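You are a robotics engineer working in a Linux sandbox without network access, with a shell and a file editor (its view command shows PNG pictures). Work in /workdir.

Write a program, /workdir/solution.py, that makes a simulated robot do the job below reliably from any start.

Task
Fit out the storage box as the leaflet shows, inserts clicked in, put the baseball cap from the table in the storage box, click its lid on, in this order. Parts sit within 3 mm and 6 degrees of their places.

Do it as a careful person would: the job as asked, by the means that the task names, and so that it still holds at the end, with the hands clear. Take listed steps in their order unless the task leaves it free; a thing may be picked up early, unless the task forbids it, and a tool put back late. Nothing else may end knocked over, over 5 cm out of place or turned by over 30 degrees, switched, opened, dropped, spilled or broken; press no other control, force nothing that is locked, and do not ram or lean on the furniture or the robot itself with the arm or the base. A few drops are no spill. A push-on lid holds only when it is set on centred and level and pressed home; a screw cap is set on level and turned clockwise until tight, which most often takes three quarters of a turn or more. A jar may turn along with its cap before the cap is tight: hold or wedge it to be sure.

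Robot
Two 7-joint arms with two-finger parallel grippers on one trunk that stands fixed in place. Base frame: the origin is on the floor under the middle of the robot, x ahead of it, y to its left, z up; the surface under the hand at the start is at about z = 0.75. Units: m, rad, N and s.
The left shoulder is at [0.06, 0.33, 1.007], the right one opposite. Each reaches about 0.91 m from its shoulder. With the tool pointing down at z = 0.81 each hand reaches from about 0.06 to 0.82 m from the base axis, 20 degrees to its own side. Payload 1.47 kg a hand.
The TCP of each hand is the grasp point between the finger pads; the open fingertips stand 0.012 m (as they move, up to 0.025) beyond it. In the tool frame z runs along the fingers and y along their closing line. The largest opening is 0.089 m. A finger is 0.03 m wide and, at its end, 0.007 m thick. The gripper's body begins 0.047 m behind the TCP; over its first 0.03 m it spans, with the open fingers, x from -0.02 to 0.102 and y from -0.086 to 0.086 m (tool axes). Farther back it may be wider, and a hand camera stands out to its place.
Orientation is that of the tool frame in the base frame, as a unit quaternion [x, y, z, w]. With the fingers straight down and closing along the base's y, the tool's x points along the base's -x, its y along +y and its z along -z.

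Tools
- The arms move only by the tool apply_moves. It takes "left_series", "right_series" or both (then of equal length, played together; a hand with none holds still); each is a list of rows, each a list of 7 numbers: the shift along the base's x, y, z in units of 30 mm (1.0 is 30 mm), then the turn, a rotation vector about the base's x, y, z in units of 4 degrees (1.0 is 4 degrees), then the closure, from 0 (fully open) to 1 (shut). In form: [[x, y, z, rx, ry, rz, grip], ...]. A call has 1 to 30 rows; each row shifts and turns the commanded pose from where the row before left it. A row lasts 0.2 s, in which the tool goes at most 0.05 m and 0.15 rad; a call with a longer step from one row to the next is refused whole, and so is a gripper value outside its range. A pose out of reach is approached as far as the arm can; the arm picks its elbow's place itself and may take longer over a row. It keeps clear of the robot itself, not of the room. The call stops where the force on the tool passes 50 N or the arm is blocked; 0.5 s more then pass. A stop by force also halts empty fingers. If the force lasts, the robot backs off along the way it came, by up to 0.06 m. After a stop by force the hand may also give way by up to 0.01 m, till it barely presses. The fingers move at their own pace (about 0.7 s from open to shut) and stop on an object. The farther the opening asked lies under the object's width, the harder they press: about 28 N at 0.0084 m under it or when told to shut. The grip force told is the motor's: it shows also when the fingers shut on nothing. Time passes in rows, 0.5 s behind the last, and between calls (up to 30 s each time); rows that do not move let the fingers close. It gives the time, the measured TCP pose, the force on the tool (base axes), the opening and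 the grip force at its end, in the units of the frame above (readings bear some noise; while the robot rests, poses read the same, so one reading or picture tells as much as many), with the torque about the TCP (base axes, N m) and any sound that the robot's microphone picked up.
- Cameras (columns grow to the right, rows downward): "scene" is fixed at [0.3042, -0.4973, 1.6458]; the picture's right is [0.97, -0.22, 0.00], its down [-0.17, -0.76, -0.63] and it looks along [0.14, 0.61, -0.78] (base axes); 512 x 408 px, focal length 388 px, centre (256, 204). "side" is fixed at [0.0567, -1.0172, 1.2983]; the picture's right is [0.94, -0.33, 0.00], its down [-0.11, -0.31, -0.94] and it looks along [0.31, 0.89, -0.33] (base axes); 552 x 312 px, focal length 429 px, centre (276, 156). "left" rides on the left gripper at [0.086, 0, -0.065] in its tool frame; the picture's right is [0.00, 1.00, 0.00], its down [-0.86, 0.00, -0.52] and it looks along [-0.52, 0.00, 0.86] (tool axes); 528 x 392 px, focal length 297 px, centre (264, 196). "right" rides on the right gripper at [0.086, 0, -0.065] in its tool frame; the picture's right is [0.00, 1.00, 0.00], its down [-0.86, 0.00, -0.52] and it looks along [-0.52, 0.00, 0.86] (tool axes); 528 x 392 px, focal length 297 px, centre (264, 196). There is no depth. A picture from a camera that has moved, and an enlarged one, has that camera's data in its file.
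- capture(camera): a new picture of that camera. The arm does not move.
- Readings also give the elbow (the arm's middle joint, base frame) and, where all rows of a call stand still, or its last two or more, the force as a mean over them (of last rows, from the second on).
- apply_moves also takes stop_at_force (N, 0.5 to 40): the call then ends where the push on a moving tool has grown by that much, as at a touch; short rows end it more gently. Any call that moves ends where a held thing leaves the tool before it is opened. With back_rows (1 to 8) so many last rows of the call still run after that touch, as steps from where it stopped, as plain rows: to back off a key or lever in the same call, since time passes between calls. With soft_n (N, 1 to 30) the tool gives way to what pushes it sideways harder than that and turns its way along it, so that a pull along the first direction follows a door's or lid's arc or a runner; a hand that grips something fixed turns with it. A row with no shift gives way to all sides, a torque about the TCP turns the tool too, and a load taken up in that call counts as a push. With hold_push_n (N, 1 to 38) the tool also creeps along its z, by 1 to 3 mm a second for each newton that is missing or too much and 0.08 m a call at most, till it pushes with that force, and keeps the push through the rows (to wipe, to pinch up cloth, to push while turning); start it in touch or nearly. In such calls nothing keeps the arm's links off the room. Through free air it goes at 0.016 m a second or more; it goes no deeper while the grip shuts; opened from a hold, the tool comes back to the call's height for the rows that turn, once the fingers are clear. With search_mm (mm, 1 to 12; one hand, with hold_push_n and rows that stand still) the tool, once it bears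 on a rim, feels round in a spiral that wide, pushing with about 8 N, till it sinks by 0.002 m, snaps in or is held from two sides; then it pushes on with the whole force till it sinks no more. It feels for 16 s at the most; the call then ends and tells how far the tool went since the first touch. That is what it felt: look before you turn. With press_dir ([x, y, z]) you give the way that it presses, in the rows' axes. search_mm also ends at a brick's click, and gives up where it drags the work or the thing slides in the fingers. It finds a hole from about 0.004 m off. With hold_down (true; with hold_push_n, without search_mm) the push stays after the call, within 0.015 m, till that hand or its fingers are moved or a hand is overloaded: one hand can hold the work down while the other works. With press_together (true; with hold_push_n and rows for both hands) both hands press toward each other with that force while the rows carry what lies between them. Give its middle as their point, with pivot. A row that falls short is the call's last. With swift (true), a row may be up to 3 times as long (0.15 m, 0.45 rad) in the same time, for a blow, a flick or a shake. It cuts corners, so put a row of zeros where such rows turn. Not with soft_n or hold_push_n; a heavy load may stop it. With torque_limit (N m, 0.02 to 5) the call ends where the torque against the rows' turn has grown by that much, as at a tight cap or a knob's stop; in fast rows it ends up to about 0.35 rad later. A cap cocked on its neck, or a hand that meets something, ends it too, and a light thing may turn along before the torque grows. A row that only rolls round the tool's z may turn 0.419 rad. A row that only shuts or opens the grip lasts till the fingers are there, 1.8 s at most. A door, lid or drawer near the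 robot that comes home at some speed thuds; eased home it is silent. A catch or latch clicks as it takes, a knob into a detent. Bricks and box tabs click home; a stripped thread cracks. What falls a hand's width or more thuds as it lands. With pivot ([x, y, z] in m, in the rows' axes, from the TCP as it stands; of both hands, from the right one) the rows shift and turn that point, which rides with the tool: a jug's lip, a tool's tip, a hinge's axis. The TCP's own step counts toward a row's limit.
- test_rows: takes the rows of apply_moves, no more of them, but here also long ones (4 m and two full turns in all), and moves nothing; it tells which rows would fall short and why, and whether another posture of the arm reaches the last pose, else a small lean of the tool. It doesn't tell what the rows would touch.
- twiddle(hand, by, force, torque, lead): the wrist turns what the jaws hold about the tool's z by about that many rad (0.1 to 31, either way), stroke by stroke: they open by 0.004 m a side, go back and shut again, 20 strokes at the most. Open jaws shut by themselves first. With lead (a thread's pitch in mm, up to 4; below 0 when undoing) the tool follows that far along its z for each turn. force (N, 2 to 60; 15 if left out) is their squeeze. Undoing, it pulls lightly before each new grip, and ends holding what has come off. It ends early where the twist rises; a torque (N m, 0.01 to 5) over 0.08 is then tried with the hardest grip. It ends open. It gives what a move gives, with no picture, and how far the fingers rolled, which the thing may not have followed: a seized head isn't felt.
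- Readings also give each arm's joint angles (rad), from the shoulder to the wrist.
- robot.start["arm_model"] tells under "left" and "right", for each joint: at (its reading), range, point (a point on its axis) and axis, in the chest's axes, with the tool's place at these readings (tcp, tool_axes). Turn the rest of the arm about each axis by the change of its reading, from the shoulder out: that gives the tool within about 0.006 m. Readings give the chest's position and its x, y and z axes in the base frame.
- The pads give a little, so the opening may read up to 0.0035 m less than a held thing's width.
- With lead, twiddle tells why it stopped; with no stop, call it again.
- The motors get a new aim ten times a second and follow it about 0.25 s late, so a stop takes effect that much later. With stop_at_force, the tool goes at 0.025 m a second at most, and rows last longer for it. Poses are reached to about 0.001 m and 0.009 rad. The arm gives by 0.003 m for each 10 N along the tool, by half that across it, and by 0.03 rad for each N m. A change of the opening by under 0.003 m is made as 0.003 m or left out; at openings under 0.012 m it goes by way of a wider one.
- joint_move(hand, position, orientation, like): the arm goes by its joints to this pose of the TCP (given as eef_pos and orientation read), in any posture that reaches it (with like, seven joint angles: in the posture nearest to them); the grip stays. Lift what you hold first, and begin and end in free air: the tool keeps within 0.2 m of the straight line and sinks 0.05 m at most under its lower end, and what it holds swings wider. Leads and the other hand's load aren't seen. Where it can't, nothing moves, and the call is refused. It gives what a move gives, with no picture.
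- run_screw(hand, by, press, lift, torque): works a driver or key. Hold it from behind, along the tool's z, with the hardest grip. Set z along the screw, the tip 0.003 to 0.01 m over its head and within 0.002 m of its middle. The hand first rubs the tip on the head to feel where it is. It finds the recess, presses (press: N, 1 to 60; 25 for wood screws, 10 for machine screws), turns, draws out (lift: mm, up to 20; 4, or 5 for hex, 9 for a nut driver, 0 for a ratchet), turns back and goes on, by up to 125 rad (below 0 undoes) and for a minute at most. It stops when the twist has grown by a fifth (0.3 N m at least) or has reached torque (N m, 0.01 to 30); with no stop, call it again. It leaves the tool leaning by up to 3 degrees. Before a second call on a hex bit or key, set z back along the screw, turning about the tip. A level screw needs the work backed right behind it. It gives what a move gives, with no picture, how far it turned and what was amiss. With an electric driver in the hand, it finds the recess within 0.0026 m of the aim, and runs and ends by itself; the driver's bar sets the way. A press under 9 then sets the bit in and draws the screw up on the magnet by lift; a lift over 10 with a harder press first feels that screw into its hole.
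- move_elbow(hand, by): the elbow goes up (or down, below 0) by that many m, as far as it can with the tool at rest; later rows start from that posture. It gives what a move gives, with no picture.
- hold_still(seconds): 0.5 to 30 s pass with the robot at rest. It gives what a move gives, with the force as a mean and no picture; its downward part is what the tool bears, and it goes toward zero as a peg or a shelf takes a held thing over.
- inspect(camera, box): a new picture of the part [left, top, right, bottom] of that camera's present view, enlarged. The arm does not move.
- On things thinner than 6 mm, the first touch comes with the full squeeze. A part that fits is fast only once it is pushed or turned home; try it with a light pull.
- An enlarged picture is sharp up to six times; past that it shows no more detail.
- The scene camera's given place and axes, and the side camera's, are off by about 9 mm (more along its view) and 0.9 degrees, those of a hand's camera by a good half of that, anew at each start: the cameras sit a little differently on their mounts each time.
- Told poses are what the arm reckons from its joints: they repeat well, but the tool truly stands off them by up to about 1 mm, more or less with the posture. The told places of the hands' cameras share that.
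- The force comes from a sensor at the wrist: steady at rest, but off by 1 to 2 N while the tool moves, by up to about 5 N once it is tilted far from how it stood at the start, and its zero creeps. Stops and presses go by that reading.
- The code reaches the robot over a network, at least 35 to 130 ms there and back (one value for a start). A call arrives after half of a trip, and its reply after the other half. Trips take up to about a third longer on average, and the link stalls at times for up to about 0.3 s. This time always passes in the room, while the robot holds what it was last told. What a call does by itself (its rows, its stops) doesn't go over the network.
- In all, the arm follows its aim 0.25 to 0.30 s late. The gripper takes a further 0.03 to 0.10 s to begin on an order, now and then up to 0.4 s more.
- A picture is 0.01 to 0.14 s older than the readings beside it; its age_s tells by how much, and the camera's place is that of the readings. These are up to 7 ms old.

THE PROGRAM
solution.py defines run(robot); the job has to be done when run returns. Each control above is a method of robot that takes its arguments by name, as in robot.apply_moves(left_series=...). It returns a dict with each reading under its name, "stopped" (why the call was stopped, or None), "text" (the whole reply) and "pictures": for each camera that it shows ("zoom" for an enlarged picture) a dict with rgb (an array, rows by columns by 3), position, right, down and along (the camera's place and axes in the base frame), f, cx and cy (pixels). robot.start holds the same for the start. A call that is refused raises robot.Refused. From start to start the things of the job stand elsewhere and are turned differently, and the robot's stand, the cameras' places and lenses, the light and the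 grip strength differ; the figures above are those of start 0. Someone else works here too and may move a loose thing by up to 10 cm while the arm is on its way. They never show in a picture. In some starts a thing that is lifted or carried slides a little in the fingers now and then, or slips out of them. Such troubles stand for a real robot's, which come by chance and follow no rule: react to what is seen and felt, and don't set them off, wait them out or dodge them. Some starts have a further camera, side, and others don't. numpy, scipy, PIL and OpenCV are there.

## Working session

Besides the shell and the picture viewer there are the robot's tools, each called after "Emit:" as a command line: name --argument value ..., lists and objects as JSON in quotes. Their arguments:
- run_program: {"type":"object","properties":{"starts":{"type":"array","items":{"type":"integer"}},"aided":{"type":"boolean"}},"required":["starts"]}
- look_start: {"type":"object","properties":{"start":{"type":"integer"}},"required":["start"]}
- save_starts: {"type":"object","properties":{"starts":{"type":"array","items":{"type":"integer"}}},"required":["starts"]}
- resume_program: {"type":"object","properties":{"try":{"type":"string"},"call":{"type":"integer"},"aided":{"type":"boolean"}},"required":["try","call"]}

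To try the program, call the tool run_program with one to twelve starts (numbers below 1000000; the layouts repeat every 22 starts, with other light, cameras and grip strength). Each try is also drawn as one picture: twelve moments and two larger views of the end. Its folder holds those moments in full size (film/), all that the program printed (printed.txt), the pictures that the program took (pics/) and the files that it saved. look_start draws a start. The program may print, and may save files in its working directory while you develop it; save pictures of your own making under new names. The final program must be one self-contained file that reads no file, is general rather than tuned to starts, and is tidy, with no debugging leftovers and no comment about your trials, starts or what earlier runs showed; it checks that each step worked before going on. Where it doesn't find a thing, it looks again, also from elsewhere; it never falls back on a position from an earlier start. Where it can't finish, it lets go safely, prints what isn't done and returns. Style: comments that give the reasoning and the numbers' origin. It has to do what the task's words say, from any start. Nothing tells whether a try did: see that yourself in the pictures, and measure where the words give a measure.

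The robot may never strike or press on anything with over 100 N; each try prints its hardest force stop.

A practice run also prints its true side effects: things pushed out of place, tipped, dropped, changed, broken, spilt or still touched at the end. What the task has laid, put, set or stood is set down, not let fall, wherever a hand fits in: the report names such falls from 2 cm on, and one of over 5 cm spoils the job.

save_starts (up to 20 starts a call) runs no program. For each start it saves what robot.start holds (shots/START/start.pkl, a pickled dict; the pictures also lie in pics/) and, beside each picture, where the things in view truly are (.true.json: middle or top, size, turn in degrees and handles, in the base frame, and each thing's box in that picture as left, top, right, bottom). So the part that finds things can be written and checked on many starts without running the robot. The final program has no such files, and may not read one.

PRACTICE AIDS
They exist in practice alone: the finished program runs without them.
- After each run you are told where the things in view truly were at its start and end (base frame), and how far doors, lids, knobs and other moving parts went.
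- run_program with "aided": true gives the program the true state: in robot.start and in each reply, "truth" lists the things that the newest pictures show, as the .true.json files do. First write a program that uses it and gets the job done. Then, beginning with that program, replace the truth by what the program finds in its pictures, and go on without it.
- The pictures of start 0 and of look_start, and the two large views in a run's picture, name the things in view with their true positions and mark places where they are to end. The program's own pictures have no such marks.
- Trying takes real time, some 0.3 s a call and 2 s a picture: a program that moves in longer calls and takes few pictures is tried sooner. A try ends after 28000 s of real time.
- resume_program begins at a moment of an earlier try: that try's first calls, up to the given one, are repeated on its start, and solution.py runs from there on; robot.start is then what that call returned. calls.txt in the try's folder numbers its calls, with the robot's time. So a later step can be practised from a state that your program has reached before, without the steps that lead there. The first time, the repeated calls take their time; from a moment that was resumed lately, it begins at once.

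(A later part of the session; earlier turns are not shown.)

```bash
cd /workdir && sed -n 400,780p src/e_job.py; cat exp/inject2.py; cat t77.py
```

```text
            if left.touch(0.026) and left.pose.t[2] < aim(0.006).t[2]:
                break
        else:
            raise Trouble(f"the {kind.name} doesn't go into its seat")
        # A firm push would slide it in the grip, so that is left to the fingertips.
        left.press(6)
        home = Pose.level(*(left.pose * held).t[:2], self.at_seat(kind, seat).t[2])
        self.release(left, kind.width + 0.005)
        # The fingers are spread so that they stand on either side of a ring's peg.
        spread = max(0, kind.width - 0.026)
        rise = self.fingertips_on(home((0, 0, kind.middle)), hand(facing_of(left.pose.R), 15), spread)
        if rise is None or abs(rise) > 0.005:
            raise Trouble(f"the {kind.name} is not felt in its seat")
        if not left.snapped:
            left.press(10 if kind is Rest else FIRM)       # the rest only sits on its pegs
        left.shift(0.03 * UP)
        if kind is not Rest and not left.snapped:
            self.loose.append(Part(kind, home * OVER, sure=True))
            raise Trouble(f"the {kind.name} doesn't click in this way up")
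        self.seated.append((kind, seat))
        left.rise()
        left.open_to(OPEN_GAP)

    def check_inserts(self):
        """Look that all are still home, and fit again any that has been knocked out."""
        self.locate_box()
        view = self.left.look()
        for kind, seat in INSERTS:
            part = Part.fitted(kind, view, [self.at_seat(kind, seat)], [0.002] * 3 + [1] * 3, (3, 2, 2))
            if (kind, seat) in self.seated and part.share < 0.4 and not part.shows_in(view):
                self.seated.remove((kind, seat))
        for kind, seat in INSERTS:
            if (kind, seat) not in self.seated:
                self.insert(kind, seat)

    def steer_support(self, kind, seat, grip, moves):
        """Hold a seated part and take the support through poses, given in its own frame as it lies now."""
        left, inside = self.left, self.support.inverse() * self.at_seat(kind, seat) * grip.held.inverse()
        left.open_to(grip.opening)
        self.reach_down(left, (self.support * inside).shifted(0.04 * UP), self.ground())
        self.track_support(left.look())
        left.move((self.support * inside).shifted(0.02 * UP), 0.005, 0.0015)
        left.move(self.support * inside, 0.004, 0.001, guard=8)
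        left.open_to(grip.width - SQUEEZE)
        if not left.gripping:
            raise Trouble(f"the fingers missed the {kind.name}")
        start = self.support.inverse() * left.pose
        for move in moves:
            left.move(self.support * move * start, 0.002, 0.0006)
        self.release(left, grip.opening)
        left.rise()
        left.open_to(OPEN_GAP)
        self.locate_box()

    def askew(self):
        """The arm can only lay the lid on a box that points about straight away from the robot."""
        return abs(self.box.yaw + 89) > 5

    def centre_support(self):
        """The support can slide PLAY each way from the box's middle, more than the 3 mm allowed. So it is held
        by a ring and pushed till the box slides along with it, and then drawn back by its play; first across
        the box, then along it. Across, where it sometimes shifts as the fingers open, the rims tell what is left."""
        self.locate_support(self.likeliest(self.support.t))
        if self.askew():
            grip = Grip(Part(Rest, Pose()), 0, 15, 0.003, seats=True)
            self.steer_support(Rest, REST_SEAT, grip, [Pose.level(0, 0, 0, -90 - self.box.yaw)])
        grip = Grip(Part(Ring, Pose()), 0, 25, 0.003, 0.006, spare=0.010, seats=True)
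        out, back = 2 * PLAY + 0.002, PLAY + 0.002
        moves = [(out, 0), (back, 0), (back, out), (back, back)]
        for _ in range(4):
            self.steer_support(Ring, RING_PEGS[0], grip, [Pose.level(x, y, 0) for x, y in moves])
            moves = [(off_centre(self.left.look(), self.support)[0], 0)]
            if abs(moves[0][0]) < 0.0017:
                self.centred = self.support.t
                return
        raise Trouble("the support won't stay in the box's middle")

    # ----- the cap

    def view_box(self):
        """A view of the whole box, and whether the support is still centred and the box straight."""
        view = self.look_at(self.box.t, 0.43, self.left)
        if not self.track_support(view):
            self.locate_box()
            view = self.look_at(self.box.t, 0.43, self.left)
        # The rims tell the offset to a millimetre. A support that has not stirred is trusted more than they are.
        stirred = apart(self.support.t, self.centred) > 0.0015
        return view, not (stirred and (self.askew() or np.abs(off_centre(view, self.support)).max() > 0.0025))

    def cap_inside(self, view):
        """Whether the view shows all of the cap within the rim."""
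        cap = find_cap(view, self.on_table)
        if cap is None:
            return False
        outline = self.box.inverse()(view.at_height(view.project(cap.outline), TABLE + BOX_RIM))
        return (np.abs(outline[:, :2]) < [0.109, 0.176]).all()

    def pinch_cap(self):
        """Press the open fingertips on the cloth and gather a fold. Gives the tool's pose there."""
        left = self.left
        tool = cap_pinch(left, self.cap, self.box, self.ground(cap=False))
        if tool is None:
            raise Trouble("the hand can't get at the cap")
        left.open_to(0.06)
        self.reach_down(left, tool.shifted(0.09 * UP), self.ground())
        if tool.t[2] < TABLE + 0.02:              # on the table, where someone may have moved it meanwhile
            again = find_cap(left.look(), self.on_table)
            if again is None or apart(again.pinch, self.cap.pinch) > 0.05:
                raise Trouble("the cap is no longer where it was")
            tool = tool.shifted(again.pinch - self.cap.pinch)
        left.move(tool.at_height(left.pose.t[2]), 0.005, guard=8)
        left.touch(left.pose.t[2] - tool.t[2])
        left.open_to(0)
        if not left.gripping:
            left.missed.append(tool)
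            raise Trouble("the fingers caught no cloth")
        return left.pose

    def lay_cap(self, place):
        """Lift the cap by a fold, and lay it along the y of a frame 45 mm under what it is to lie on."""
        left, tool = self.left, self.pinch_cap()
        high = TABLE + BOX_RIM + self.cap.hang + 0.035

        def put_back():
            left.rise(high)
            left.move(tool.at_height(high), 0.012, 0.01)
            left.move(tool.shifted(0.03 * UP), 0.012, 0.02, guard=8)
            self.release(left, 0.04)

        def path(facing, back):
            # Its back lands first, and is left lying as the hand draws the brim's way; that spreads it out.
            return [Pose(hand(facing, 25), place((0, back * y, z))) for y, z in (
                (0.04, high - place.t[2]), (0.04, 0.18), (0.008, 0.13), (-0.017, 0.10), (-0.017, 0.075))]

        self.let_go = put_back
        left.shift((high - left.pose.t[2]) * UP, 0.012)
        across = place.yaw + facing_of(tool.R) - self.cap.yaw
        paths = [path(across + 90 * back, back) for back in sorted((1, -1), key=lambda b: abs(wrap(across + 90 * b)))]
        above, *down = next((poses for poses in paths if all(map(left.reaches, poses))), paths[0])
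        left.move(above, 0.012)
        for pose in down:
            left.move(pose, 0.012, 0.02, guard=8)
            if left.stopped:
                break
        self.release(left, 0.04)
        left.rise()
        left.open_to(OPEN_GAP)

    def put_cap(self):
        """Lay the cap in the box. Where that has gone wrong, it is laid out beside the box and the box put right."""
        near = self.likeliest(self.cap.t)
        view, in_order = self.view_box()
        if in_order and self.cap_inside(view):
            return
        self.locate_cap(near)
        if gap_between(self.cap.outline, self.box(BOX_OUTLINE)) < 0.005:
            # There is room on the right, where the support lay.
            beside = Pose.level(self.box.t[0], self.box.t[1] - 0.27, TABLE - 0.035, -90)
            self.lay_cap(beside)
            self.locate_cap(beside.t)
            self.check_inserts()
            in_order = self.view_box()[1]
        if not in_order:
            self.centre_support()
        self.lay_cap(self.box)
        view, in_order = self.view_box()
        if not self.cap_inside(view):
            raise Trouble("the cap is not all inside the box")
        if not in_order:
            raise Trouble("the cap has pushed the support or the box out of place")

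    # ----- the lid

    def drag_lid(self, point, by, gap=0.06):
        """Spread, the fingertips keep the lid from turning."""
        self.drag("lid", point, hand(self.left.azimuth(point), 15), by, gap)

    def bring_lid_to_edge(self):
        """Slide the lid till the corner to be pinched stands out. Gives its pose and the grip on it."""
        left = self.left
        near = self.box.t + [-0.05, 0.3, 0]
        for _ in range(6):
            lid = self.search("lid", lambda view: find_clear(view, LID_LINES, TABLE), near, 0.36, left)
            edge = find_table_edge(left.look(), lid)
            if edge is None:
                raise Trouble("the table's edge is not seen beside the lid")
            # The table is known to be under the board, and under the lid where that lay at first.
            self.nearest_lid = self.nearest_lid or min(lid.t[0], self.board.t[0] - 0.1 + LID_SIZE[1])
            place, grip = plan_lid(left, lid, self.box, edge, self.nearest_lid)
            if abs(wrap(place.yaw - lid.yaw)) > 1:
                # Drawn at one end by a single point, it turns about the other.
                end = max(([0, y, LID_TOP] for y in (-0.11, 0.11)), key=lambda end: apart(lid(end), place(end)))
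                self.drag_lid(lid(end), place(end) - lid(end), 0)
            elif apart(place.t, lid.t) > 0.004:
                # The fingertips stay on the side that has the table under it.
                by = place.t - lid.t
                self.drag_lid(lid.t + [0, -0.03, LID_TOP], by + 0.002 * unit(by))
            else:
                return lid, grip
            left.open_to(OPEN_GAP)
            near = place.t
        raise Trouble("the lid won't slide out over the table's edge")

    def lay_lid(self):
        """Pinch the lid at the table's edge and lay it on the box, LID_OUT short of its place."""
        left = self.left
        lid, grip = self.bring_lid_to_edge()
        tool = lid * grip
        back = -(LID_PINCH + 0.015) * tool.R[:, 2]
        left.open_to(0.045)
        left.rise()
        left.repose(tool.shifted(back + 0.21 * UP), SIDEWAYS)

        def put_back():
            if left.gripping:
                left.rise(LID_CARRY)
                left.move(tool.at_height(LID_CARRY), 0.015)
                left.move(tool, 0.008)
            self.leave_lid()

        self.let_go = put_back
        left.move(tool.shifted(back + 0.03 * UP), 0.012)
        left.move(tool.shifted(back), 0.005, 0.001, guard=8)
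        # The fingers close to less than the lid's thickness once the skirt is behind the pad.
        for deeper in (0, 0.006):
            left.open_to(0.045)
            left.move(tool.shifted(deeper * tool.R[:, 2]), 0.005, 0.0015, guard=6)
            left.open_to(0)
            if 0.005 < left.gap < LID_TOP - 0.0012:
                break
        else:
            left.open_to(0.045)
            raise Trouble("the fingers have no deep hold on the lid")
        self.lid_lifted, left.snapped = True, False
        left.shift(0.03 * UP, 0.005)
        left.shift([0, -0.03, LID_CARRY - left.pose.t[2]], 0.01)
        laid = self.box * LID_LAID * grip
        left.move(laid.at_height(LID_CARRY), 0.015, 0.001)
        left.move(laid.shifted(0.07 * UP), 0.01)
        left.shift(laid.t - left.pose.t, 0.005, stop_at_force=6)
        left.open_to(0.055)
        left.move(laid.shifted(-0.006 * UP), 0.004, guard=6)
        self.leave_lid()

    def leave_lid(self):
        """Draw the open, level fingers off the lid, and turn the hand down again."""
        left, self.let_go = self.left, None
        left.open_to(max(0.045, left.gap))
        left.shift(-(LID_PINCH + 0.015) * left.pose.R[:, 2], 0.006)
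        left.rise(TRAVEL + 0.07)
        left.travel(looking_at(self.box(LID_LAID.t * [0, 0.5, 0]), 0.45, 0))

    def lid_on_box(self, expected):
        """The lid's pose in the box's frame, or None if it is not seen lying there."""
        self.left.open_to(OPEN_GAP)
        for aside in (0, 0.05):
            view = self.look_at(self.box(expected.t / 2 + [aside, 0, 0]), 0.45, self.left)
            self.track_support(view, (0, -0.012, 0.012))
            lid = find_clear(view, LID_LINES, TABLE + LID_SEAT + 0.003, tilt=2)
            if lid and apart(lid.t, self.box.t) < 0.15:
                return self.box.inverse() * lid
        return None

    def shove_lid(self, lid, by, along=0.0):
        """Move the lid on the box by a step along the box's x or y, pushing at a point that far along the skirt.
        Pushed 6 mm farther than it needs, the skirt meets the box and squares the lid."""
        left, way = self.left, unit(by)
        point = (self.box * lid)(-way * [*LID_SIZE[:2], 0] + along * np.abs(way[[1, 0, 2]]))
        way, distance = self.box.R @ way, np.linalg.norm(by) + 0.006
        # The shut fingers come down 8 mm outside the skirt, to 8 mm under it; their edge is 15.5 mm off their middle.
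        tips = point - 0.0235 * way - 0.008 * UP
        hands = (turn(way, roll) @ hand(bearing(way) + flip) for roll in (0, 20, -20, 40, -40) for flip in (0, 180))
        tools = (Pose(R, tips - R @ [0, 0, tip_depth(0)]) for R in hands)
        tool = next((tool for tool in tools if left.reaches(tool) and left.reaches(tool.shifted(distance * way))), None)
        if tool is None:
            return self.drag_lid((self.box * lid)((0, 0, LID_TOP)), distance * way)
        left.open_to(0)
        left.travel(tool.shifted(0.045 * UP))
        left.move(tool, 0.006, 0.0015, guard=6)
        # A step in the lid's underside catches on the rim 14 mm from home, and has to be lifted 2 mm. So the
        # fingers rub up and down as they push, by less than the skirt's 7 mm so that it can't pass over the rim.
        teeth = min(6, int(distance / 0.005))
        left.shift((distance + 0.008 - 0.005 * teeth) * way, 0.005)
        up, down = np.r_[0.002 * way + 0.0017 * UP, 0, 0, 0], np.r_[-0.0005 * way - 0.00255 * UP, 0, 0, 0]
        left.play(([up] * 3 + [down] * 2) * teeth)
        left.shift(-0.008 * way)
        left.shift(0.04 * UP)

    def press_lid(self):
        left, point = self.left, self.box((0, 0, LID_SEAT + LID_TOP + 0.003))
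        if self.fingertips_on(point, hand(left.azimuth(point)), 0) is None:
            raise Trouble("the lid is not felt on the box")
        left.press(FIRM)
        left.shift(0.02 * UP)

    def close_lid(self):
        """Lay the lid on, shove it till it is within the 7 mm from which its skirt finds the rim, and press it home."""
        left = self.left
        lid = self.lid_on_box(LID_LAID) if self.lid_lifted else None
        if lid is None:
            self.lay_lid()
            lid = self.lid_on_box(LID_LAID) or LID_LAID
        for _ in range(8):
            # The end that is farther off to the side is seen to first, if the rim would catch there.
            end = max((-0.1, 0.1), key=lambda y: abs(lid((0, y, 0))[0]))
            aside, ahead = lid((0, end, 0))[0], lid.t[1]
            if max(abs(aside), abs(ahead)) < 0.007:
                self.press_lid()
                if left.snapped:
                    left.rise(TRAVEL + 0.1)
                    return
            if abs(aside) > 0.010 or abs(aside) > max(0.006, abs(ahead)):
                self.shove_lid(lid, [-aside, 0, 0], end)
            elif abs(ahead) > 0.006:
                self.shove_lid(lid, [0, -ahead, 0])
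            else:
                # The picture can't tell so small an offset, but the side whose skirt rides on the rim is 7 mm high.
                slope = lid.R[2, :2] * LID_SIZE[:2]
                self.shove_lid(lid, 0.003 * np.sign(lid.R[2]) * np.eye(3)[np.abs(slope).argmax()])
            lid = self.lid_on_box(Pose()) or Pose(None, LID_SEAT * UP)
        raise Trouble("the lid doesn't click")

    # ----- going through them

    def recover(self):
        """Set down what is held, and get the hand up and open."""
        arm, self.left_at = self.arm, self.arm.pose.t
        let_go, self.let_go = self.let_go, None
        if let_go and (arm.gripping or abs(arm.pose.R[2, 2]) < 0.1):
            let_go()
            self.left_at = arm.pose.t
        arm.open_to(arm.gap + 0.006)
        arm.rise()
        arm.open_to(OPEN_GAP)

    def attempt(self, name, step):
        """Try a step till it works. Slips come by chance; the same other trouble four times running ends the tries."""
        troubles, self.left.missed, self.right.missed = [], [], []
        for _ in range(TRIES):
            try:
                step()
                return True
            # A refused call, or a picture that upsets a fit, must not leave the hand holding something either.
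            except Exception as trouble:
                print(f"{name}: {trouble}")
                troubles.append(trouble)
            for _ in range(2):
                try:
                    self.recover()
                    break
                except (Trouble, self.robot.Refused) as trouble:
                    print(f"{name}, letting go: {trouble}")
            if [str(t) for t in troubles[-4:] if not isinstance(t, Slip)] == [str(troubles[-1])] * 4:
                break
        return False

    def steps(self):
        return [("looking over the table", self.survey),
                ("laying in the crown support", self.place_support),
                *((f"fitting a {kind.name}", partial(self.insert, kind, seat)) for kind, seat in INSERTS),
                ("checking the inserts", self.check_inserts),
                ("centring the crown support", self.centre_support),
                ("putting in the cap", self.put_cap),
                ("clicking the lid on", self.close_lid)]


def run(robot):
    job = Job(robot)
    steps = job.steps()
    for k, (name, step) in enumerate(steps):
        if not job.attempt(name, step):
            print("Not done: " + "; ".join(name for name, _ in steps[k:]))
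            return
    print("The box is fitted out, the cap is in it and the lid is clicked on.")

# ---- development: shorter job; the cap is dropped once, or has to be taken out again
INSERTS = INSERTS[:2]
INJ={'drop':None,'redo':0}
_jinit=Job.__init__
def jinit(self,robot):
    _jinit(self,robot);INJ['job']=self
    rng=np.random.default_rng(int(1e4*sum(robot.start['right_joint angles'])**2+robot.start['pictures']['scene']['rgb'][::9,::9].sum())%2**31)
    if rng.random()<.75: INJ['drop']=rng.uniform(.03,.19)
    else: INJ['redo']=1
Job.__init__=jinit
_lay=Job.lay_cap
def lay_cap(self,place):
    INJ['armed']=True
    try: _lay(self,place)
    finally: INJ['armed']=False
    if INJ['redo']==1: INJ['redo']=2;print('INJECT redo')
    elif INJ['redo']==2: INJ['redo']=0
Job.lay_cap=lay_cap
_vb=Job.view_box
def view_box(self):
    v,ok=_vb(self);return v,ok and INJ['redo']!=2
Job.view_box=view_box
_follow=Arm.follow
def follow(self,poses,**k):
    J=INJ['job']
    if INJ.get('armed') and INJ['drop'] and J.let_go and self.gripping:
        for i,p in enumerate(poses):
            q=J.box.inverse()(p((0,0,.015)))
            if abs(q[0])<INJ['drop']:
                INJ['drop']=None
                if i: _follow(self,poses[:i+1])
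                print('INJECT drop',np.round(q*1e3))
                c=self.closure;self.open_to(self.gap+.03);self.play([],settle=4);self.closure=c;self.play([],settle=1)
                raise Slip('injected slip')
    return _follow(self,poses,**k)
Arm.follow=follow
import glob,pickle,sys,numpy as np
def ns(d):
    g={}
    for f in sorted(glob.glob(f'/workdir/{d}/[a-e]_*.py')): exec(compile(open(f).read(),f,'exec'),g)
    return g
A,B=ns('src_v8'),ns('src');n=0
for run in sorted(glob.glob('runs/04[02]_*')):
    D=pickle.load(open(f'{run}/log.pkl','rb'));st=D['states'][1][2];bx=st['box'][2];D=D['log'];o=[]
    on=lambda p:(p[...,0]>.15)&(p[...,1]<.8)&~((p[...,0]>bx[0]+.19)&(p[...,1]>bx[1]-.17))
    for i,c in enumerate(D):
        if not(i<4 or 'cap' in c['tag'] or c['tag']=='centre_support'): continue
        r=[]
        for g in (A,B):
            last=[x for x in D if x['cam']==c['cam']][-1]['eye'];e=g['Eye']();e.mount=g['Pose'](*last[:2]);e.white=last[2]
            r.append(g['find_cap'](g['View'](c,e,c['last'][c['cam']+'_eef_pos'],c['last'][c['cam']+'_finger_gap']),on))
        a,b=r;n+=1
        if (a is None)!=(b is None): o.append((i,c['tag'][-12:],'new' if b else 'lost',b and b.t.round(2)[:2].tolist()))
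        elif a and (np.linalg.norm(a.t-b.t)>.002 or np.linalg.norm(a.pinch-b.pinch)>.002 or abs(a.yaw-b.yaw)>2): o.append((i,c['tag'][-12:],((b.t-a.t)[:2]*1e3).round().tolist(),((b.pinch-a.pinch)[:2]*1e3).round().tolist(),round(b.yaw-a.yaw),b.hang))
    print(run[5:],o)
print(n)
```

```bash
cd /workdir && cat ed.py && diff <(sed -n '/^def find_cap/,/^def support_contours/p' src_v8/b_find.py) <(sed -n '/^def find_cap/,/^def support_contours/p' src/b_find.py) | head -70; cat t76.py
```

```text
def sub(f,a,b,n=1):
    f='/workdir/src/'+{'a':'a_base','b':'b_find','c':'c_arm','d':'d_plan','e':'e_job'}[f]+'.py'
    s=open(f).read();assert s.count(a)>=1,(f,a);assert n==0 or s.count(a)==n,(f,a,s.count(a));open(f,'w').write(s.replace(a,b))
def between(f,a,b,new):
    f='/workdir/src/'+{'a':'a_base','b':'b_find','c':'c_arm','d':'d_plan','e':'e_job'}[f]+'.py'
    s=open(f).read();assert s.count(a)==1,(a,s.count(a));i=s.index(a);j=s.index(b,i) if b else len(s);open(f,'w').write(s[:i]+new+s[j:])
1c1
< def find_cap(view, allowed, z=TABLE + 0.02):
---
> def find_cap(view, allowed):
3c3,7
<     chart = Map(view, z, 0.002)
---
>     def largest(mask, counted):
>         labels = cv2.connectedComponents(mask.astype(np.uint8))[1]
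>         return mask & (labels == np.bincount(labels[counted], minlength=1).argmax())
> 
>     chart = Map(view, TABLE + 0.02, 0.002)
11,12c15
<     labels = cv2.connectedComponents(cloth.astype(np.uint8))[1]
<     cloth = points[cloth & (labels == np.bincount(labels[cloth], minlength=1).argmax())]
---
>     cloth = largest(cloth, cloth)
14c17
<     if not 0.011 < len(cloth) * chart.cell ** 2 < 0.055:
---
>     if not 0.007 < cloth.sum() * chart.cell ** 2 < 0.055:
16,21c19,37
<     middle = cloth.mean(axis=0)
<     longest = np.linalg.eigh(np.cov(cloth[:, :2].T))[1][:, 1]
<     # The brim's end is blunt and the back tapers, so the cloth is skewed towards the back.
<     yaw = bearing(longest * np.sign((((cloth - middle)[:, :2] @ longest) ** 3).sum()))
<     outline = cloth[cv2.convexHull(cloth[:, :2].astype(np.float32), returnPoints=False)[:, 0]]
<     return Cap(outline, flowers[0] if flowers else middle, yaw)
---
>     middle = points[cloth].mean(axis=0)
>     # Upside down, it shows the brim's black underside. The black hem and strap are too narrow to count.
>     black = chart.of(view.colour_mask(*BLACK) * (view.grey < 0.4 * np.median(chart.of(view.grey)[cloth])))
>     black *= allowed(points) & (np.linalg.norm(points - middle, axis=2) < 0.17)
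>     whole = largest(cloth | (chart.disc_mean(chart.disc_mean(black, 0.016) > 0.9, 0.022) > 0.01), cloth)
>     brim = points[whole & (black > 0.5)]
>     if len(brim) * chart.cell ** 2 > 0.003:
>         yaw = bearing(middle - brim.mean(axis=0))
>     else:
>         whole, longest = cloth, np.linalg.eigh(np.cov(points[cloth][:, :2].T))[1][:, 1]
>         # The brim's end is blunt and the back tapers, so the cloth is skewed towards the back.
>         yaw = bearing(longest * np.sign((((points[cloth] - middle)[:, :2] @ longest) ** 3).sum()))
>     whole = points[whole]
>     outline = whole[cv2.convexHull(whole[:, :2].astype(np.float32), returnPoints=False)[:, 0]]
>     if flowers:
>         return Cap(outline, flowers[0], 0.155, yaw)
>     # Without the flower: where there is cloth all round, near the middle. It may hang by most of its length.
>     fit = chart.disc_mean(cloth, 0.03) - 4 * np.linalg.norm(points - whole.mean(axis=0), axis=2)
>     return Cap(outline, points.reshape(-1, 3)[fit.argmax()], 0.21, yaw)
exec(open('t74.py').read().split("if __name__")[0])
print('off',[(np.round(off_centre(v,p)*1e3-tt*1e3,1)).tolist() for v,p,tt in V])
class Rb: start=pickle.load(open('shots/0/start.pkl','rb'))
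L=Arm(Rb,'left',dict(Rb.start,stopped=None))
ims=[];lab=[]
def show(v,tag,box=None):
    if box is None:
        s=find_support(v);box=s and Pose.level(*s.t[:2],TABLE,wrap(s.yaw+90,180)-90)
    on=lambda p:(p[...,0]>.15)&(p[...,1]<.8)&~((p[...,0]>box.t[0]+.19)&(p[...,1]>box.t[1]-.17))
    c=find_cap(v,on);im=(v.rgb*1.5).clip(0,255).astype('u1');o=tag
    if c:
        cv2.polylines(im,[np.int32(v.project(c.outline))],True,(255,255,0),1);a,b=np.int32(v.project(np.array([c.pinch,c.pinch+.06*heading(c.yaw)])));cv2.arrowedLine(im,tuple(a.tolist()),tuple(b.tolist()),(255,0,0),2)
        parts=[Part(k,box.shifted(.003*UP)*Pose.level(*s,PLATE+k.middle,0)) for k,s in INSERTS]
        t=cap_pinch(L,c,box,chart_ground(Pose.level(.4,-.3,TABLE,90),box,None,parts,box.shifted(.003*UP)))
        ol=box.inverse()(v.at_height(v.project(c.outline),.85))
        o+=' gap %.0f in %s'%(gap_between(c.outline,box(BOX_OUTLINE))*1e3,(np.abs(ol[:,:2])<[.109,.176]).all())
        if t:
            tip=t((0,0,tip_depth(0)));o+=' tipz %.0f lean %.0f'%((tip[2]-TABLE)*1e3,180-t.tilt)
            a,b=np.int32(v.project(np.array([tip-.03*t.R[:,1],tip+.03*t.R[:,1]])));cv2.line(im,tuple(a.tolist()),tuple(b.tolist()),(0,255,255),2)
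    ims.append(im);lab.append(o)
r='045_start108';b=find_support(cleanview(r,437));b=Pose.level(*b.t[:2],TABLE,b.yaw)
for n in(440,466,473,499,504,532): show(cleanview(r,n),'%d'%n,b)
show(cleanview(r,444,.06),'444',b)
r='045_start106';b=find_support(cleanview(r,615));b=Pose.level(*b.t[:2],TABLE,b.yaw)
for n in(27,618): show(cleanview(r,n),'%d'%n,b)
for n in(641,677,703,725): show(cleanview(r,n),'%d'%n)
for v,p,tt in V[:3]: show(v,'ok',Pose.level(*p.t[:2],TABLE,p.yaw))
mont(ims,'/tmp/a.png',4,.8,lab)
```

```bash
cd /workdir && cat src/d_plan.py
```

```text
# ---------------------------------------------------------------- planning grips

@lru_cache(None)
def hand_points(gap):
    """Points all over the fingers, the gripper, its camera and the wrist, in the tool frame. The sizes are
    from the robot's description and from pictures."""
    linkage = np.interp(gap, [0.004, 0.040, OPEN_GAP], [0.0586, 0.073, 0.086])
    body = np.array([[[-0.016, -linkage, -0.075], [0.016, linkage, -0.040]],
                     [[-0.037, -0.060, -0.160], [0.037, 0.060, -0.060]],
                     [[-0.057, -0.025, -0.135], [-0.037, 0.025, -0.100]],         # the box on its back
                     [[0.068, -0.018, -0.160], [0.104, 0.018, -0.047]],           # the camera on its stalk
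                     [[-0.055, -0.055, -0.300], [0.055, 0.055, -0.160]]])
    grids = [np.meshgrid(*(np.linspace(a, b, int((b - a) / step) + 2) for a, b in zip(*block)))
             for blocks, step in ((finger_blocks(gap), 0.008), (body, 0.02)) for block in blocks]
    return np.concatenate([np.stack(grid, -1).reshape(-1, 3) for grid in grids])


class Ground:
    """Heights on a grid over the table: of the floor that parts may lie on, and of all that stands on it.
    What clears them where it ends up also clears them on its way straight down."""
    CELL, CORNER, SHAPE = 0.002, np.array([0.0, -0.8]), (900, 560)
    MARGINS = (0.002, 0.005, 0.010, 0.020, 0.040)

    def __init__(self):
        self.floor = np.full(self.SHAPE, TABLE, np.float32)
        self.top = self.floor.copy()
        self.widened = {}

    def cells(self, points):
        cells = np.round((np.asarray(points)[..., :2] - self.CORNER) / self.CELL).astype(np.int32)
        return np.clip(cells, 0, np.array(self.SHAPE[::-1], np.int32) - 1)

    def cover(self, points):
        return cv2.fillConvexPoly(np.zeros(self.SHAPE, np.uint8), cv2.convexHull(self.cells(points)), 1) > 0

    def stand(self, points, top=None):
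        """Enter a convex thing, as high all over as its highest point."""
        cover = self.cover(points)
        self.top[cover] = np.maximum(self.top[cover], points[:, 2].max() if top is None else top)

    def hollow(self, points):
        """Enter a level surface in place of whatever stood there before."""
        self.top[self.cover(points)] = points[:, 2].mean()

    def lay(self, points):
        """Enter a level surface that parts may lie on."""
        self.hollow(points)
        self.floor[self.cover(points)] = points[:, 2].mean()

    def floor_at(self, points):
        return self.floor[tuple(self.cells(points).T[::-1])]

    def in_box(self, points):
        return (self.floor_at(points) == np.float32(TABLE + BOX_FLOOR + PLATE)).any()

    def bears_flat(self, part):
        """Whether a part surely lies level. A picture tells the rest's tilt to 3 degrees and the others' only to 7,
        but mostly a tilt comes from lying half on the board, or on something in the box."""
        tilt = abs(wrap(part.pose.tilt, 180))
        if self.in_box(part.t):
            return part.kind is Rest and tilt < 3
        return self.floor_at(part.corners).max() <= self.floor_at(part.t) and tilt < (6 if part.kind is Rest else 14)

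    def depth(self, points, margin):
        """How far the points would have to rise to clear everything within a margin sideways."""
        if margin not in self.widened:
            size = 2 * round(margin / self.CELL) + 1
            self.widened[margin] = cv2.dilate(self.top, cv2.getStructuringElement(cv2.MORPH_ELLIPSE, (size, size)))
        return (self.widened[margin][tuple(self.cells(points).T[::-1])] - points[:, 2]).max()

    def buried(self, points):
        """How many of the points lie inside something."""
        return (self.top[tuple(self.cells(points).T[::-1])] > points[:, 2]).sum()

    def room(self, points):
        """The widest of the margins by which the points stay clear of everything sideways; 0 if none."""
        return max(takewhile(lambda margin: self.depth(points, margin) < -0.0005, self.MARGINS), default=0.0)

    def over(self, poses, points):
        """A path through the poses' places, raised till the tool's points pass 2 cm over and beside everything.
        It stays as low as that allows, so that what slips out has no great way to fall."""
        heights = np.array([pose.t[2] + self.depth(pose(points), 0.020) + 0.020 for pose in poses])
        heights[[0, -1]] = np.maximum(heights[[0, -1]], [poses[0].t[2], poses[-1].t[2]])
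        # The arm cuts corners, so it climbs a step early, and by 25 mm a step at most.
        steps = np.abs(np.subtract.outer(*[np.arange(len(poses))] * 2))
        heights = (heights - 0.025 * np.maximum(steps - 1, 0)).max(axis=1)
        climb = np.arange(poses[0].t[2], heights[0] - 1e-4, 0.02)
        return [pose.at_height(z) for pose, z in zip(poses[:1] * len(climb) + poses, np.r_[climb, heights])]

    def stance(self, part):
        """A frame at the part's underside, level for all but a slanting support; its x runs along the part.
        The floor's height is surer than a picture's, unless the part is clearly propped up."""
        if part.kind is Support and part.pose.tilt > 6:
            return part.pose
        floor, underside = self.floor_at(part.pose.t), part.pose.t[2] - part.height / 2
        return Pose.level(*part.pose.t[:2], floor if underside < floor + 0.003 else underside, part.yaw)


def chart_ground(board, box, cap, parts, fitted):
    """The ground with these things on it; `fitted` is the support's pose once it is in the box."""
    ground = Ground()
    ground.lay(board(BOARD_OUTLINE[0]))
    # The leaflet leans behind the box. It is given a wide berth, since it is not measured.
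    ground.stand(box.t + np.array([[x, y, 0.4] for x in (0.24, 0.6) for y in (-0.17, 0.3)]))
    # The box is 224 by 358 mm over its rim, and 188 by 322 mm on its floor.
    ground.stand(box(BOX_OUTLINE))
    for inset, z in ((0.0, 0.075), (0.0035, 0.050), (0.007, 0.027)):          # its walls taper
        ground.hollow(box(rounded_rectangle(0.105 - inset, 0.172 - inset, 0.040, z)[0]))
    ground.lay(box(rounded_rectangle(0.094, 0.161, 0.040, BOX_FLOOR + PLATE)[0]))
    if fitted is not None:
        for rib, k in product(RIBS, range(14)):
            ground.stand(fitted(np.r_[rib[k:k + 2] - [0.002, 0, 0], rib[k:k + 2] + [0.002, 0, 0]]))
        for centre in SOCKETS:
            ground.stand(fitted(circle(0.0137, SOCKET_TOP, centre)[0]))
        for centre in RING_PEGS + [(x, REST_SEAT[1]) for x in (-0.022, 0.022)]:
            ground.stand(fitted(circle(0.005, 0.0165, centre)[0]))
    if cap is not None:
        ground.stand(cap.outline, TABLE + 0.06)       # its folds stand up to 55 mm
    for part in parts:
        ground.stand(part.corners)
    return ground


class Grip:
    """One way to take a part, in the frame of its stance. The fingers' lowest corner is `clear` above the
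    underside, the middle of their tips `ahead` of the point `at`. They come down `spare` wider than needed
    and `short` of their place, and go the rest of the way level.
    seats: the part can go into the box like this. put: the hand's axes for setting it down, facing x.
    cost: ranks the grips; 1 is as bad as 8 mm of room round the hand, or as a wrist rolled by 120 degrees."""

    def __init__(self, part, facing, lean, clear, ahead=0.0, at=(0, 0), width=None, spare=0.016, short=0.0,
                 seats=False, put=None, cost=0.0):
        self.short, self.seats, self.cost = short, seats, cost + (spare < 0.01) + 100 * short
        self.put = hand(0, lean) if put is None else put
        self.width = round(width or part.kind.width, 3)
        self.opening = self.width + spare
        R = hand(facing, lean)
        lowest = (block_corners(finger_blocks(self.width)) @ R[2]).min()
        reach = ahead - tip_depth(self.width) * np.sin(np.radians(lean))
        self.tool = Pose(R, reach * heading(facing) + [*at, clear - lowest])
        self.lowered = self.tool.shifted(-short * heading(facing))
        if part.kind is Support:
            inside = Pose()
        else:
            inside = Pose(turn(UP, facing) if seats else turn(UP, -part.yaw) @ part.pose.R, part.height / 2 * UP)
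        self.held = self.tool.inverse() * inside


def proper_grips(part, flat):
    """The ways of taking a part that seat it or turn it. The leans that seat it keep the camera and the
    gripper's back off the box's walls: 15 degrees across the box, 25 along it. A quarter turn about the
    closing line raises the end that the hand faces; leaning back by more than 25 degrees would put the
    camera on the table, forward by more than 65 the gripper's back."""
    kind, all_round = part.kind, range(0, 360, 15)
    for spare in (0.016, 0.008):
        grip = partial(Grip, part, spare=spare)
        if kind is Support:
            # By a rib, where its arch is high. The wrist can't roll to face the robot, so in the box the
            # hand faces the ribs' end.
            for x, y, lean in product((-RIB_X, RIB_X), (0.040, 0.025, 0.055), (0, 15)):
                yield grip(90, lean, 0.018, at=(x, y), seats=True, cost=40 * abs(y - 0.04) + lean / 50)
        elif part.lying and kind is Rest:
            # Set down rolled by more than 30 degrees, it topples onto its underside.
            for facing in (0, 180):
                way = np.sign(np.cross(heading(part.yaw + facing), part.pose.R[:, 2])[2])
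                yield grip(facing, 0, 0.020, width=2 * Rest.middle, put=turn([way, 0, 0], 42) @ hand(0))
        elif part.lying:
            for facing in (0,) if part.sure else (0, 180):
                yield grip(facing, -25, *((0.002, 0.003) if kind is Capsule else (0.008, 0.008)), put=hand(0, 65))
        elif part.upside_down and kind is Rest:
            # Held near one end and stood on the other, it keeps the hand high enough to turn it past upright.
            for facing in (0, 180):
                yield grip(facing, -25, 0.003, 0.035, put=hand(0, 85))
        elif part.upside_down and kind is Ring:
            for facing in all_round:
                yield grip(facing, -25, 0.0015, put=hand(0, 65))
        elif part.upside_down:
            # Set down tilted by 50 degrees or more it falls on its side, and which way its top then points is known.
            for facing, lean in product(all_round, (25, 35)):
                yield grip(facing, lean, 0.013, 0.005, put=hand(0, -25), cost=(35 - lean) / 20)
        elif flat and kind is Rest:
            # The higher grip gets the fingers over the board's edge.
            for facing, clear in product((0, 180), (0.003, 0.0095)):
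                yield grip(facing, 15, clear, seats=True, cost=200 * clear)
        elif flat:
            # A capsule's lower 13 mm stay free for the socket, which is 9.4 mm deep.
            for facing in all_round:
                yield grip(facing, 25, *((0.013, 0.005) if kind is Capsule else (0.0015, 0.006)), seats=True)


def rough_grips(part, _):
    """Many more ways, good only for getting a part into the open. Gripped askew, it turns as the fingers shut."""
    kind, leans, spares = part.kind, (-25, -10, 0, 10, 25, 40, 55), (0.016, 0.008)
    if kind is Support:
        for x, y, facing, lean, clear, spare in product((-RIB_X, RIB_X), (0.040, 0.025, 0.055), (90, -90), (0, 15, -15),
                                                        (0.018, 0.030), (*spares, 0.005)):
            cost = 40 * abs(y - 0.04) + abs(lean) / 50 + 100 * clear
            yield Grip(part, facing, lean, clear, at=(x, y), spare=spare, cost=cost)
        return
    breadth = 2 * kind.middle if kind is Rest and part.lying else kind.width
    between = 0.030 if kind is Rest else 2 * kind.middle          # its length, as far as a finger is wide
    offsets = (0, -0.025, 0.025) if kind is Rest else (0, -0.007, 0.007)
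    # The tips have to pass a lying cylinder's axis.
    shares = (0.12, 0.35) if part.lying and kind is not Rest else (0.12, 0.35, 0.6)
    for facing in (0, 15, -15, 180, 165, -165) if kind is Rest else range(0, 360, 15):
        along, across = np.abs(heading(facing)[:2]) if part.lying or kind is Rest else (1, 0)
        # A rest that has caught on a peg would turn the whole box with it, so askew is the last choice there.
        askew = across * (along + 0.5) * (15 if kind is Rest else 2)
        if kind is not Rest and not part.lying:
            # Pinched along its slope, a propped-up ring springs out of the fingers like a pip.
            askew = 20 * abs(heading(facing + 90) @ part.pose.R[:, 2])
        # Coming down short gets the fingers under the box's flared wall from outside.
        for lean, offset, share, spare, short in product(leans, offsets, shares, spares, (0, 0.025)):
            middle = lean / 4 * MM                # leaning, the pads' middle lies this far behind their tips
            for ahead in {middle + offset, min(0, middle) + min(0, offset)}:
                cost = askew + 5 * share + abs(lean - 15) / 40 + 150 * abs(ahead - middle)
                yield Grip(part, facing, lean, share * part.height, ahead, width=breadth * along + between * across,
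                           spare=spare, short=short, cost=cost)


def free_grips(arm, part, ground, grips):
    """Those of the grips that the arm can make without touching anything else, best first."""
    stance, rated = ground.stance(part), []
    for grip in grips(part, ground.bears_flat(part)):
        tool = stance * grip.lowered
        if not (grip.short and ground.in_box(part.t)):
            room = ground.room(tool(np.r_[hand_points(grip.opening), hand_points(grip.width)]))
            if room:
                rated.append((grip.cost + 0.008 / room + abs(arm.roll(tool)) / 120, grip, tool))
    for _, grip, tool in sorted(rated, key=lambda r: r[0]):
        if arm.reaches(tool, ground) and arm.reaches(tool.at_height(TRAVEL)):
            yield grip


def free_drag(arm, part, ground):
    """Where no grip fits, the shut fingertips may still get onto a part and draw it to where one does.
    Gives the point to touch, the tool's axes and the shift, or None."""
    stance = ground.stance(part)
    core = part.kind.corners * (1 - 0.003 / part.kind.corners.max(axis=0))          # what it only grazes will guide it
    body = part.pose(np.r_[core, 0.7 * core, 0.4 * core]) * [1, 1, 0] + (stance.t[2] + 0.004) * UP
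    points = [stance((x, 0, part.height)) for x in ((0, -0.02, 0.02) if part.kind is Rest else (0,))]
    ways = [heading(direction) for direction in range(0, 360, 30)]

    def passes(tool, by):
        swept = np.concatenate([tool(hand_points(0)) + share * by for share in (0, 0.5, 1)])
        return ground.room(swept) and arm.reaches(tool, ground)

    for distance in (0.01, 0.02, 0.03, 0.045, 0.06, 0.08, 0.10, 0.125, 0.15, 0.18):
        # It may be touching something now, but must not be drawn into more.
        ways = [way for way in ways if ground.buried(body + distance * way) <= ground.buried(body)]
        for way in ways:
            by = distance * way
            if ground.buried(body + by):
                continue
            hands = (hand(facing, lean) for lean in (0, 15, 30, 45) for facing in range(0, 360, 30))
            touch = next(((point, R) for R in hands for point in points if passes(tips_on(point, R, 0), by)), None)
            if touch and any(free_grips(arm, Part(part.kind, part.pose.shifted(by)), ground, rough_grips)):
                return *touch, by + 0.005 * way
    return None


def settled(part, floor):
    """How a part that is let go in its pose comes to rest on a floor."""
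    axis = part.pose.R[:, 2]
    if part.lying:
        R = axes_from(axis * [1, 1, 0], np.cross(axis, UP))
    else:
        R = axes_from(np.sign(axis[2]) * UP, part.pose.R[:, 0])
    return Part(part.kind, Pose(R, (*part.t[:2], floor + part.height / 2)), sure=part.sure)


def free_spot(arm, arms, part, grip, ground, nearest_x):
    """Where to set a part down in the open, so that the next grip stands it up or takes it to the box: the
    tool's pose and the part as it will lie there, or None. The spots lie where both arms (left first) reach."""
    kind, rated = part.kind, []
    for x, y, roll in product(np.arange(nearest_x, 0.62, 0.03), np.arange(-0.21, 0.22, 0.03),
                              range(-150, 151, 15 if kind is Support else 50)):
        R = turn(UP, arm.azimuth(np.array([x, y, 0])) + roll) @ grip.put @ grip.held.R
        corners = kind.corners @ R.T
        footprint = np.concatenate([share * corners for share in np.linspace(0, 1, 6)]) * [1, 1, 0] + [x, y, 0]
        floors = ground.floor_at(np.r_[footprint, corners + 0.012 * unit(corners) + [x, y, 0]])
        # Small parts need a level floor; the support may lie over the board's edge.
        if kind is not Support and np.ptp(floors) > 0.001 or ground.in_box(footprint):
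            continue
        room = ground.room(footprint + (floors.max() + 0.002) * UP)
        if room > 0.005:
            pose = Pose(R, (x, y, floors.max() - corners[:, 2].min()))
            rated.append((0.04 / room + 8 * np.hypot(x - 0.47, y) + abs(roll) / 120, pose, floors.max()))
    for _, pose, floor in sorted(rated, key=lambda r: r[0])[:300]:
        tool, after = pose * grip.held.inverse(), settled(Part(kind, pose, sure=part.sure), floor)
        if ground.room(tool(hand_points(grip.opening))) > 0.002 and arm.reaches(tool, ground):
            if any(any(free_grips(other, after, ground, proper_grips)) for other in arms[:1 + after.lying]):
                return tool, after
    return None


# The lid has no handle and is wider than the jaws. It is pinched flat at its near left corner, where
# that stands out over the table's edge. It is hollow and would droop between flat pads. With its skirt
# behind the pads, which end 42 mm from the tips, the lower finger curls up into the hollow and holds it
# within 10 degrees of level, and it can't slide out.
LID_PINCH, LID_GAP = 0.051, 0.012
LID_CARRY = TABLE + 0.23      # its far corner, 0.38 m out, clears the rim even if it droops by twice as much
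LID_SEAT = 0.093              # its lower edge above the table when it lies on the box
# That hold only lets go downward, so the lid is laid on the long rims with the pinched end standing out
# by the finger's length, and slid home along them.
LID_OUT = 0.066
LID_LAID = Pose.level(0, -LID_OUT, LID_SEAT)
SIDEWAYS = np.array([-1.3, 1.1, 0.05, 1.15, 1.4, 1.7, -0.7])      # the left arm's posture for a level hand there


def lid_grip(angle):
    """The tool in the lid's frame, its fingers level and turned that far to the right from the lid's length."""
    half_x, half_y, radius = LID_SIZE
    along = heading(90 - angle)
    corner = np.array([radius - half_x, radius - half_y, LID_TOP / 2])
    return Pose(np.c_[np.cross(UP, along), UP, along], corner + (LID_PINCH - radius - tip_depth(LID_GAP)) * along)


def plan_lid(arm, lid, box, edge, nearest_x):
    """Where to slide the lid, and the grip on it, so that the arm is neither stretched at the table's edge
    nor folded up at the box. Nearer than nearest_x it would stand out over the table's near edge as well,
    and tip; farther than the box it would come near the leaflet."""
    rated = []
    if abs(wrap(lid.yaw + 90)) > 8:
        lid = Pose.level(*lid.t, -90)
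    slides = [x - lid.t[0] for x in [lid.t[0], *np.arange(nearest_x, box.t[0], 0.03)] if x > nearest_x - 0.01]
    for angle, slide in product(range(15, 76, 5), slides):
        grip = lid_grip(angle)
        # All of the hand that is lower than the table's top has to stay 8 mm off its edge.
        low = (lid * grip)(hand_points(0.045))
        outward = edge + 0.008 - low[low[:, 2] < TABLE + 0.004, 1].min()
        place = lid.shifted([slide, max(outward, min(0, edge - 0.04 - lid.t[1])), 0])
        if place.t[1] > edge - 0.035:            # it would tip off
            continue
        pick, put = place * grip, box * LID_LAID * grip
        back = -pick.R[:, 2]
        if apart(put((0, 0, -0.25)), arm.chain.shoulder) < 0.205:          # the wrist would meet the upper arm
            continue
        # The arm has to get through these poses, with that much reach to spare at the table's edge.
        for spare in (0.035, 0.015):
            out = spare * heading(arm.azimuth(pick((0, 0, -0.25))))
            postures = [SIDEWAYS]
            for pose in (pick.shifted(out), pick.shifted(0.06 * back + out), pick.shifted((LID_CARRY - TABLE) * UP),
                         put, put.shifted(-0.066 * put.R[:, 2])):
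                postures.append(arm.chain.solve(pose, postures[-1]))
                if postures[-1] is None:
                    break
            else:
                folded = max(0, postures[-1][3] - 2.7)
                rated.append((8 * folded + abs(angle - 35) / 40 + 10 * abs(slide) + 0.02 / spare, place, grip))
                break
    if not rated:
        raise Trouble("the arm can't both take the lid where it lies and reach the box with it")
    return min(rated, key=lambda r: r[0])[1:]


def cap_pinch(arm, cap, box, ground):
    """The tool's pose for pinching the cap, with the fingertips as low as they may go; None if there is none.
    The place is the flower, or as near to it as the box's walls leave room for the hand."""
    rim, outward = rounded_rectangle(0.109, 0.176, 0.047, BOX_RIM)
    nearest = np.linalg.norm((box(rim) - cap.pinch)[:, :2], axis=1).argmin()
    rim, outward = box(rim[nearest]), box.R @ outward[nearest]
    beyond, aside = (cap.outline - rim) @ outward, (cap.pinch - rim) @ outward
    places = [np.r_[cap.pinch[:2], TABLE - 0.01] + np.sign(aside) * way * outward for way in (0, 0.02, 0.04, 0.06)]
    facings = [wrap(cap.yaw, 180), box.yaw + 90, box.yaw, box.yaw + 180]
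    ways = list(product(places, facings))
    if beyond.min() < -0.025 and beyond.max() > 0.025:
        # Where its crown hangs over the wall, the ridge above the rim is best. A brim that leans there gives no hold.
        ways.insert(len(facings) * (abs(aside) > 0.03), (rim + 0.003 * UP, wrap(bearing(outward) + 90, 180)))
    closing = np.concatenate([hand_points(gap) for gap in (0, 0.02, 0.04, 0.06)])
    for (place, facing), lean in product(ways, (25, 35, 45, 10)):
        R = hand(facing, lean)
        tool, spare = Pose(R, place - R @ [0, 0, tip_depth(0)]), 0.005 if place[2] > TABLE else 0.025
        if ground.in_box(place):
            # The fingers must not catch an insert through the cloth. The ribs stand 47 mm high.
            tool, spare = tool.shifted(ground.depth(tool(closing), 0.005) * UP), 0.001
            if tool((0, 0, tip_depth(0)))[2] > TABLE + 0.058:
                continue
        above, tried = tool.shifted(spare * UP), any(apart(tool.t, pose.t) < 0.015 for pose in arm.missed)
        if not tried and ground.room(above(hand_points(0.06))) and arm.reaches(above):
            return tool
    return None


def way_out(arm, plate, cap, ground):
    """The cap's brim often lies on the support, and would be tipped over if that rose under it. This gives the
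    shortest level shift that draws the support's plate, just lifted, well clear of the cap and meets nothing else."""
    points = np.r_[plate, arm.pose(hand_points(Support.width))]
    for clear, distance, direction in product((0.03, 0.01), np.arange(0, 0.25, 0.02), range(0, 360, 15)):
        by = distance * heading(direction)
        if gap_between(plate + by, cap.outline) > clear:
            if not distance or arm.reaches(arm.pose.shifted(by)) and not any(
                    ground.buried(points + share * by) for share in np.linspace(0.1, 1, 10)):
                return by
    return np.zeros(3)
```

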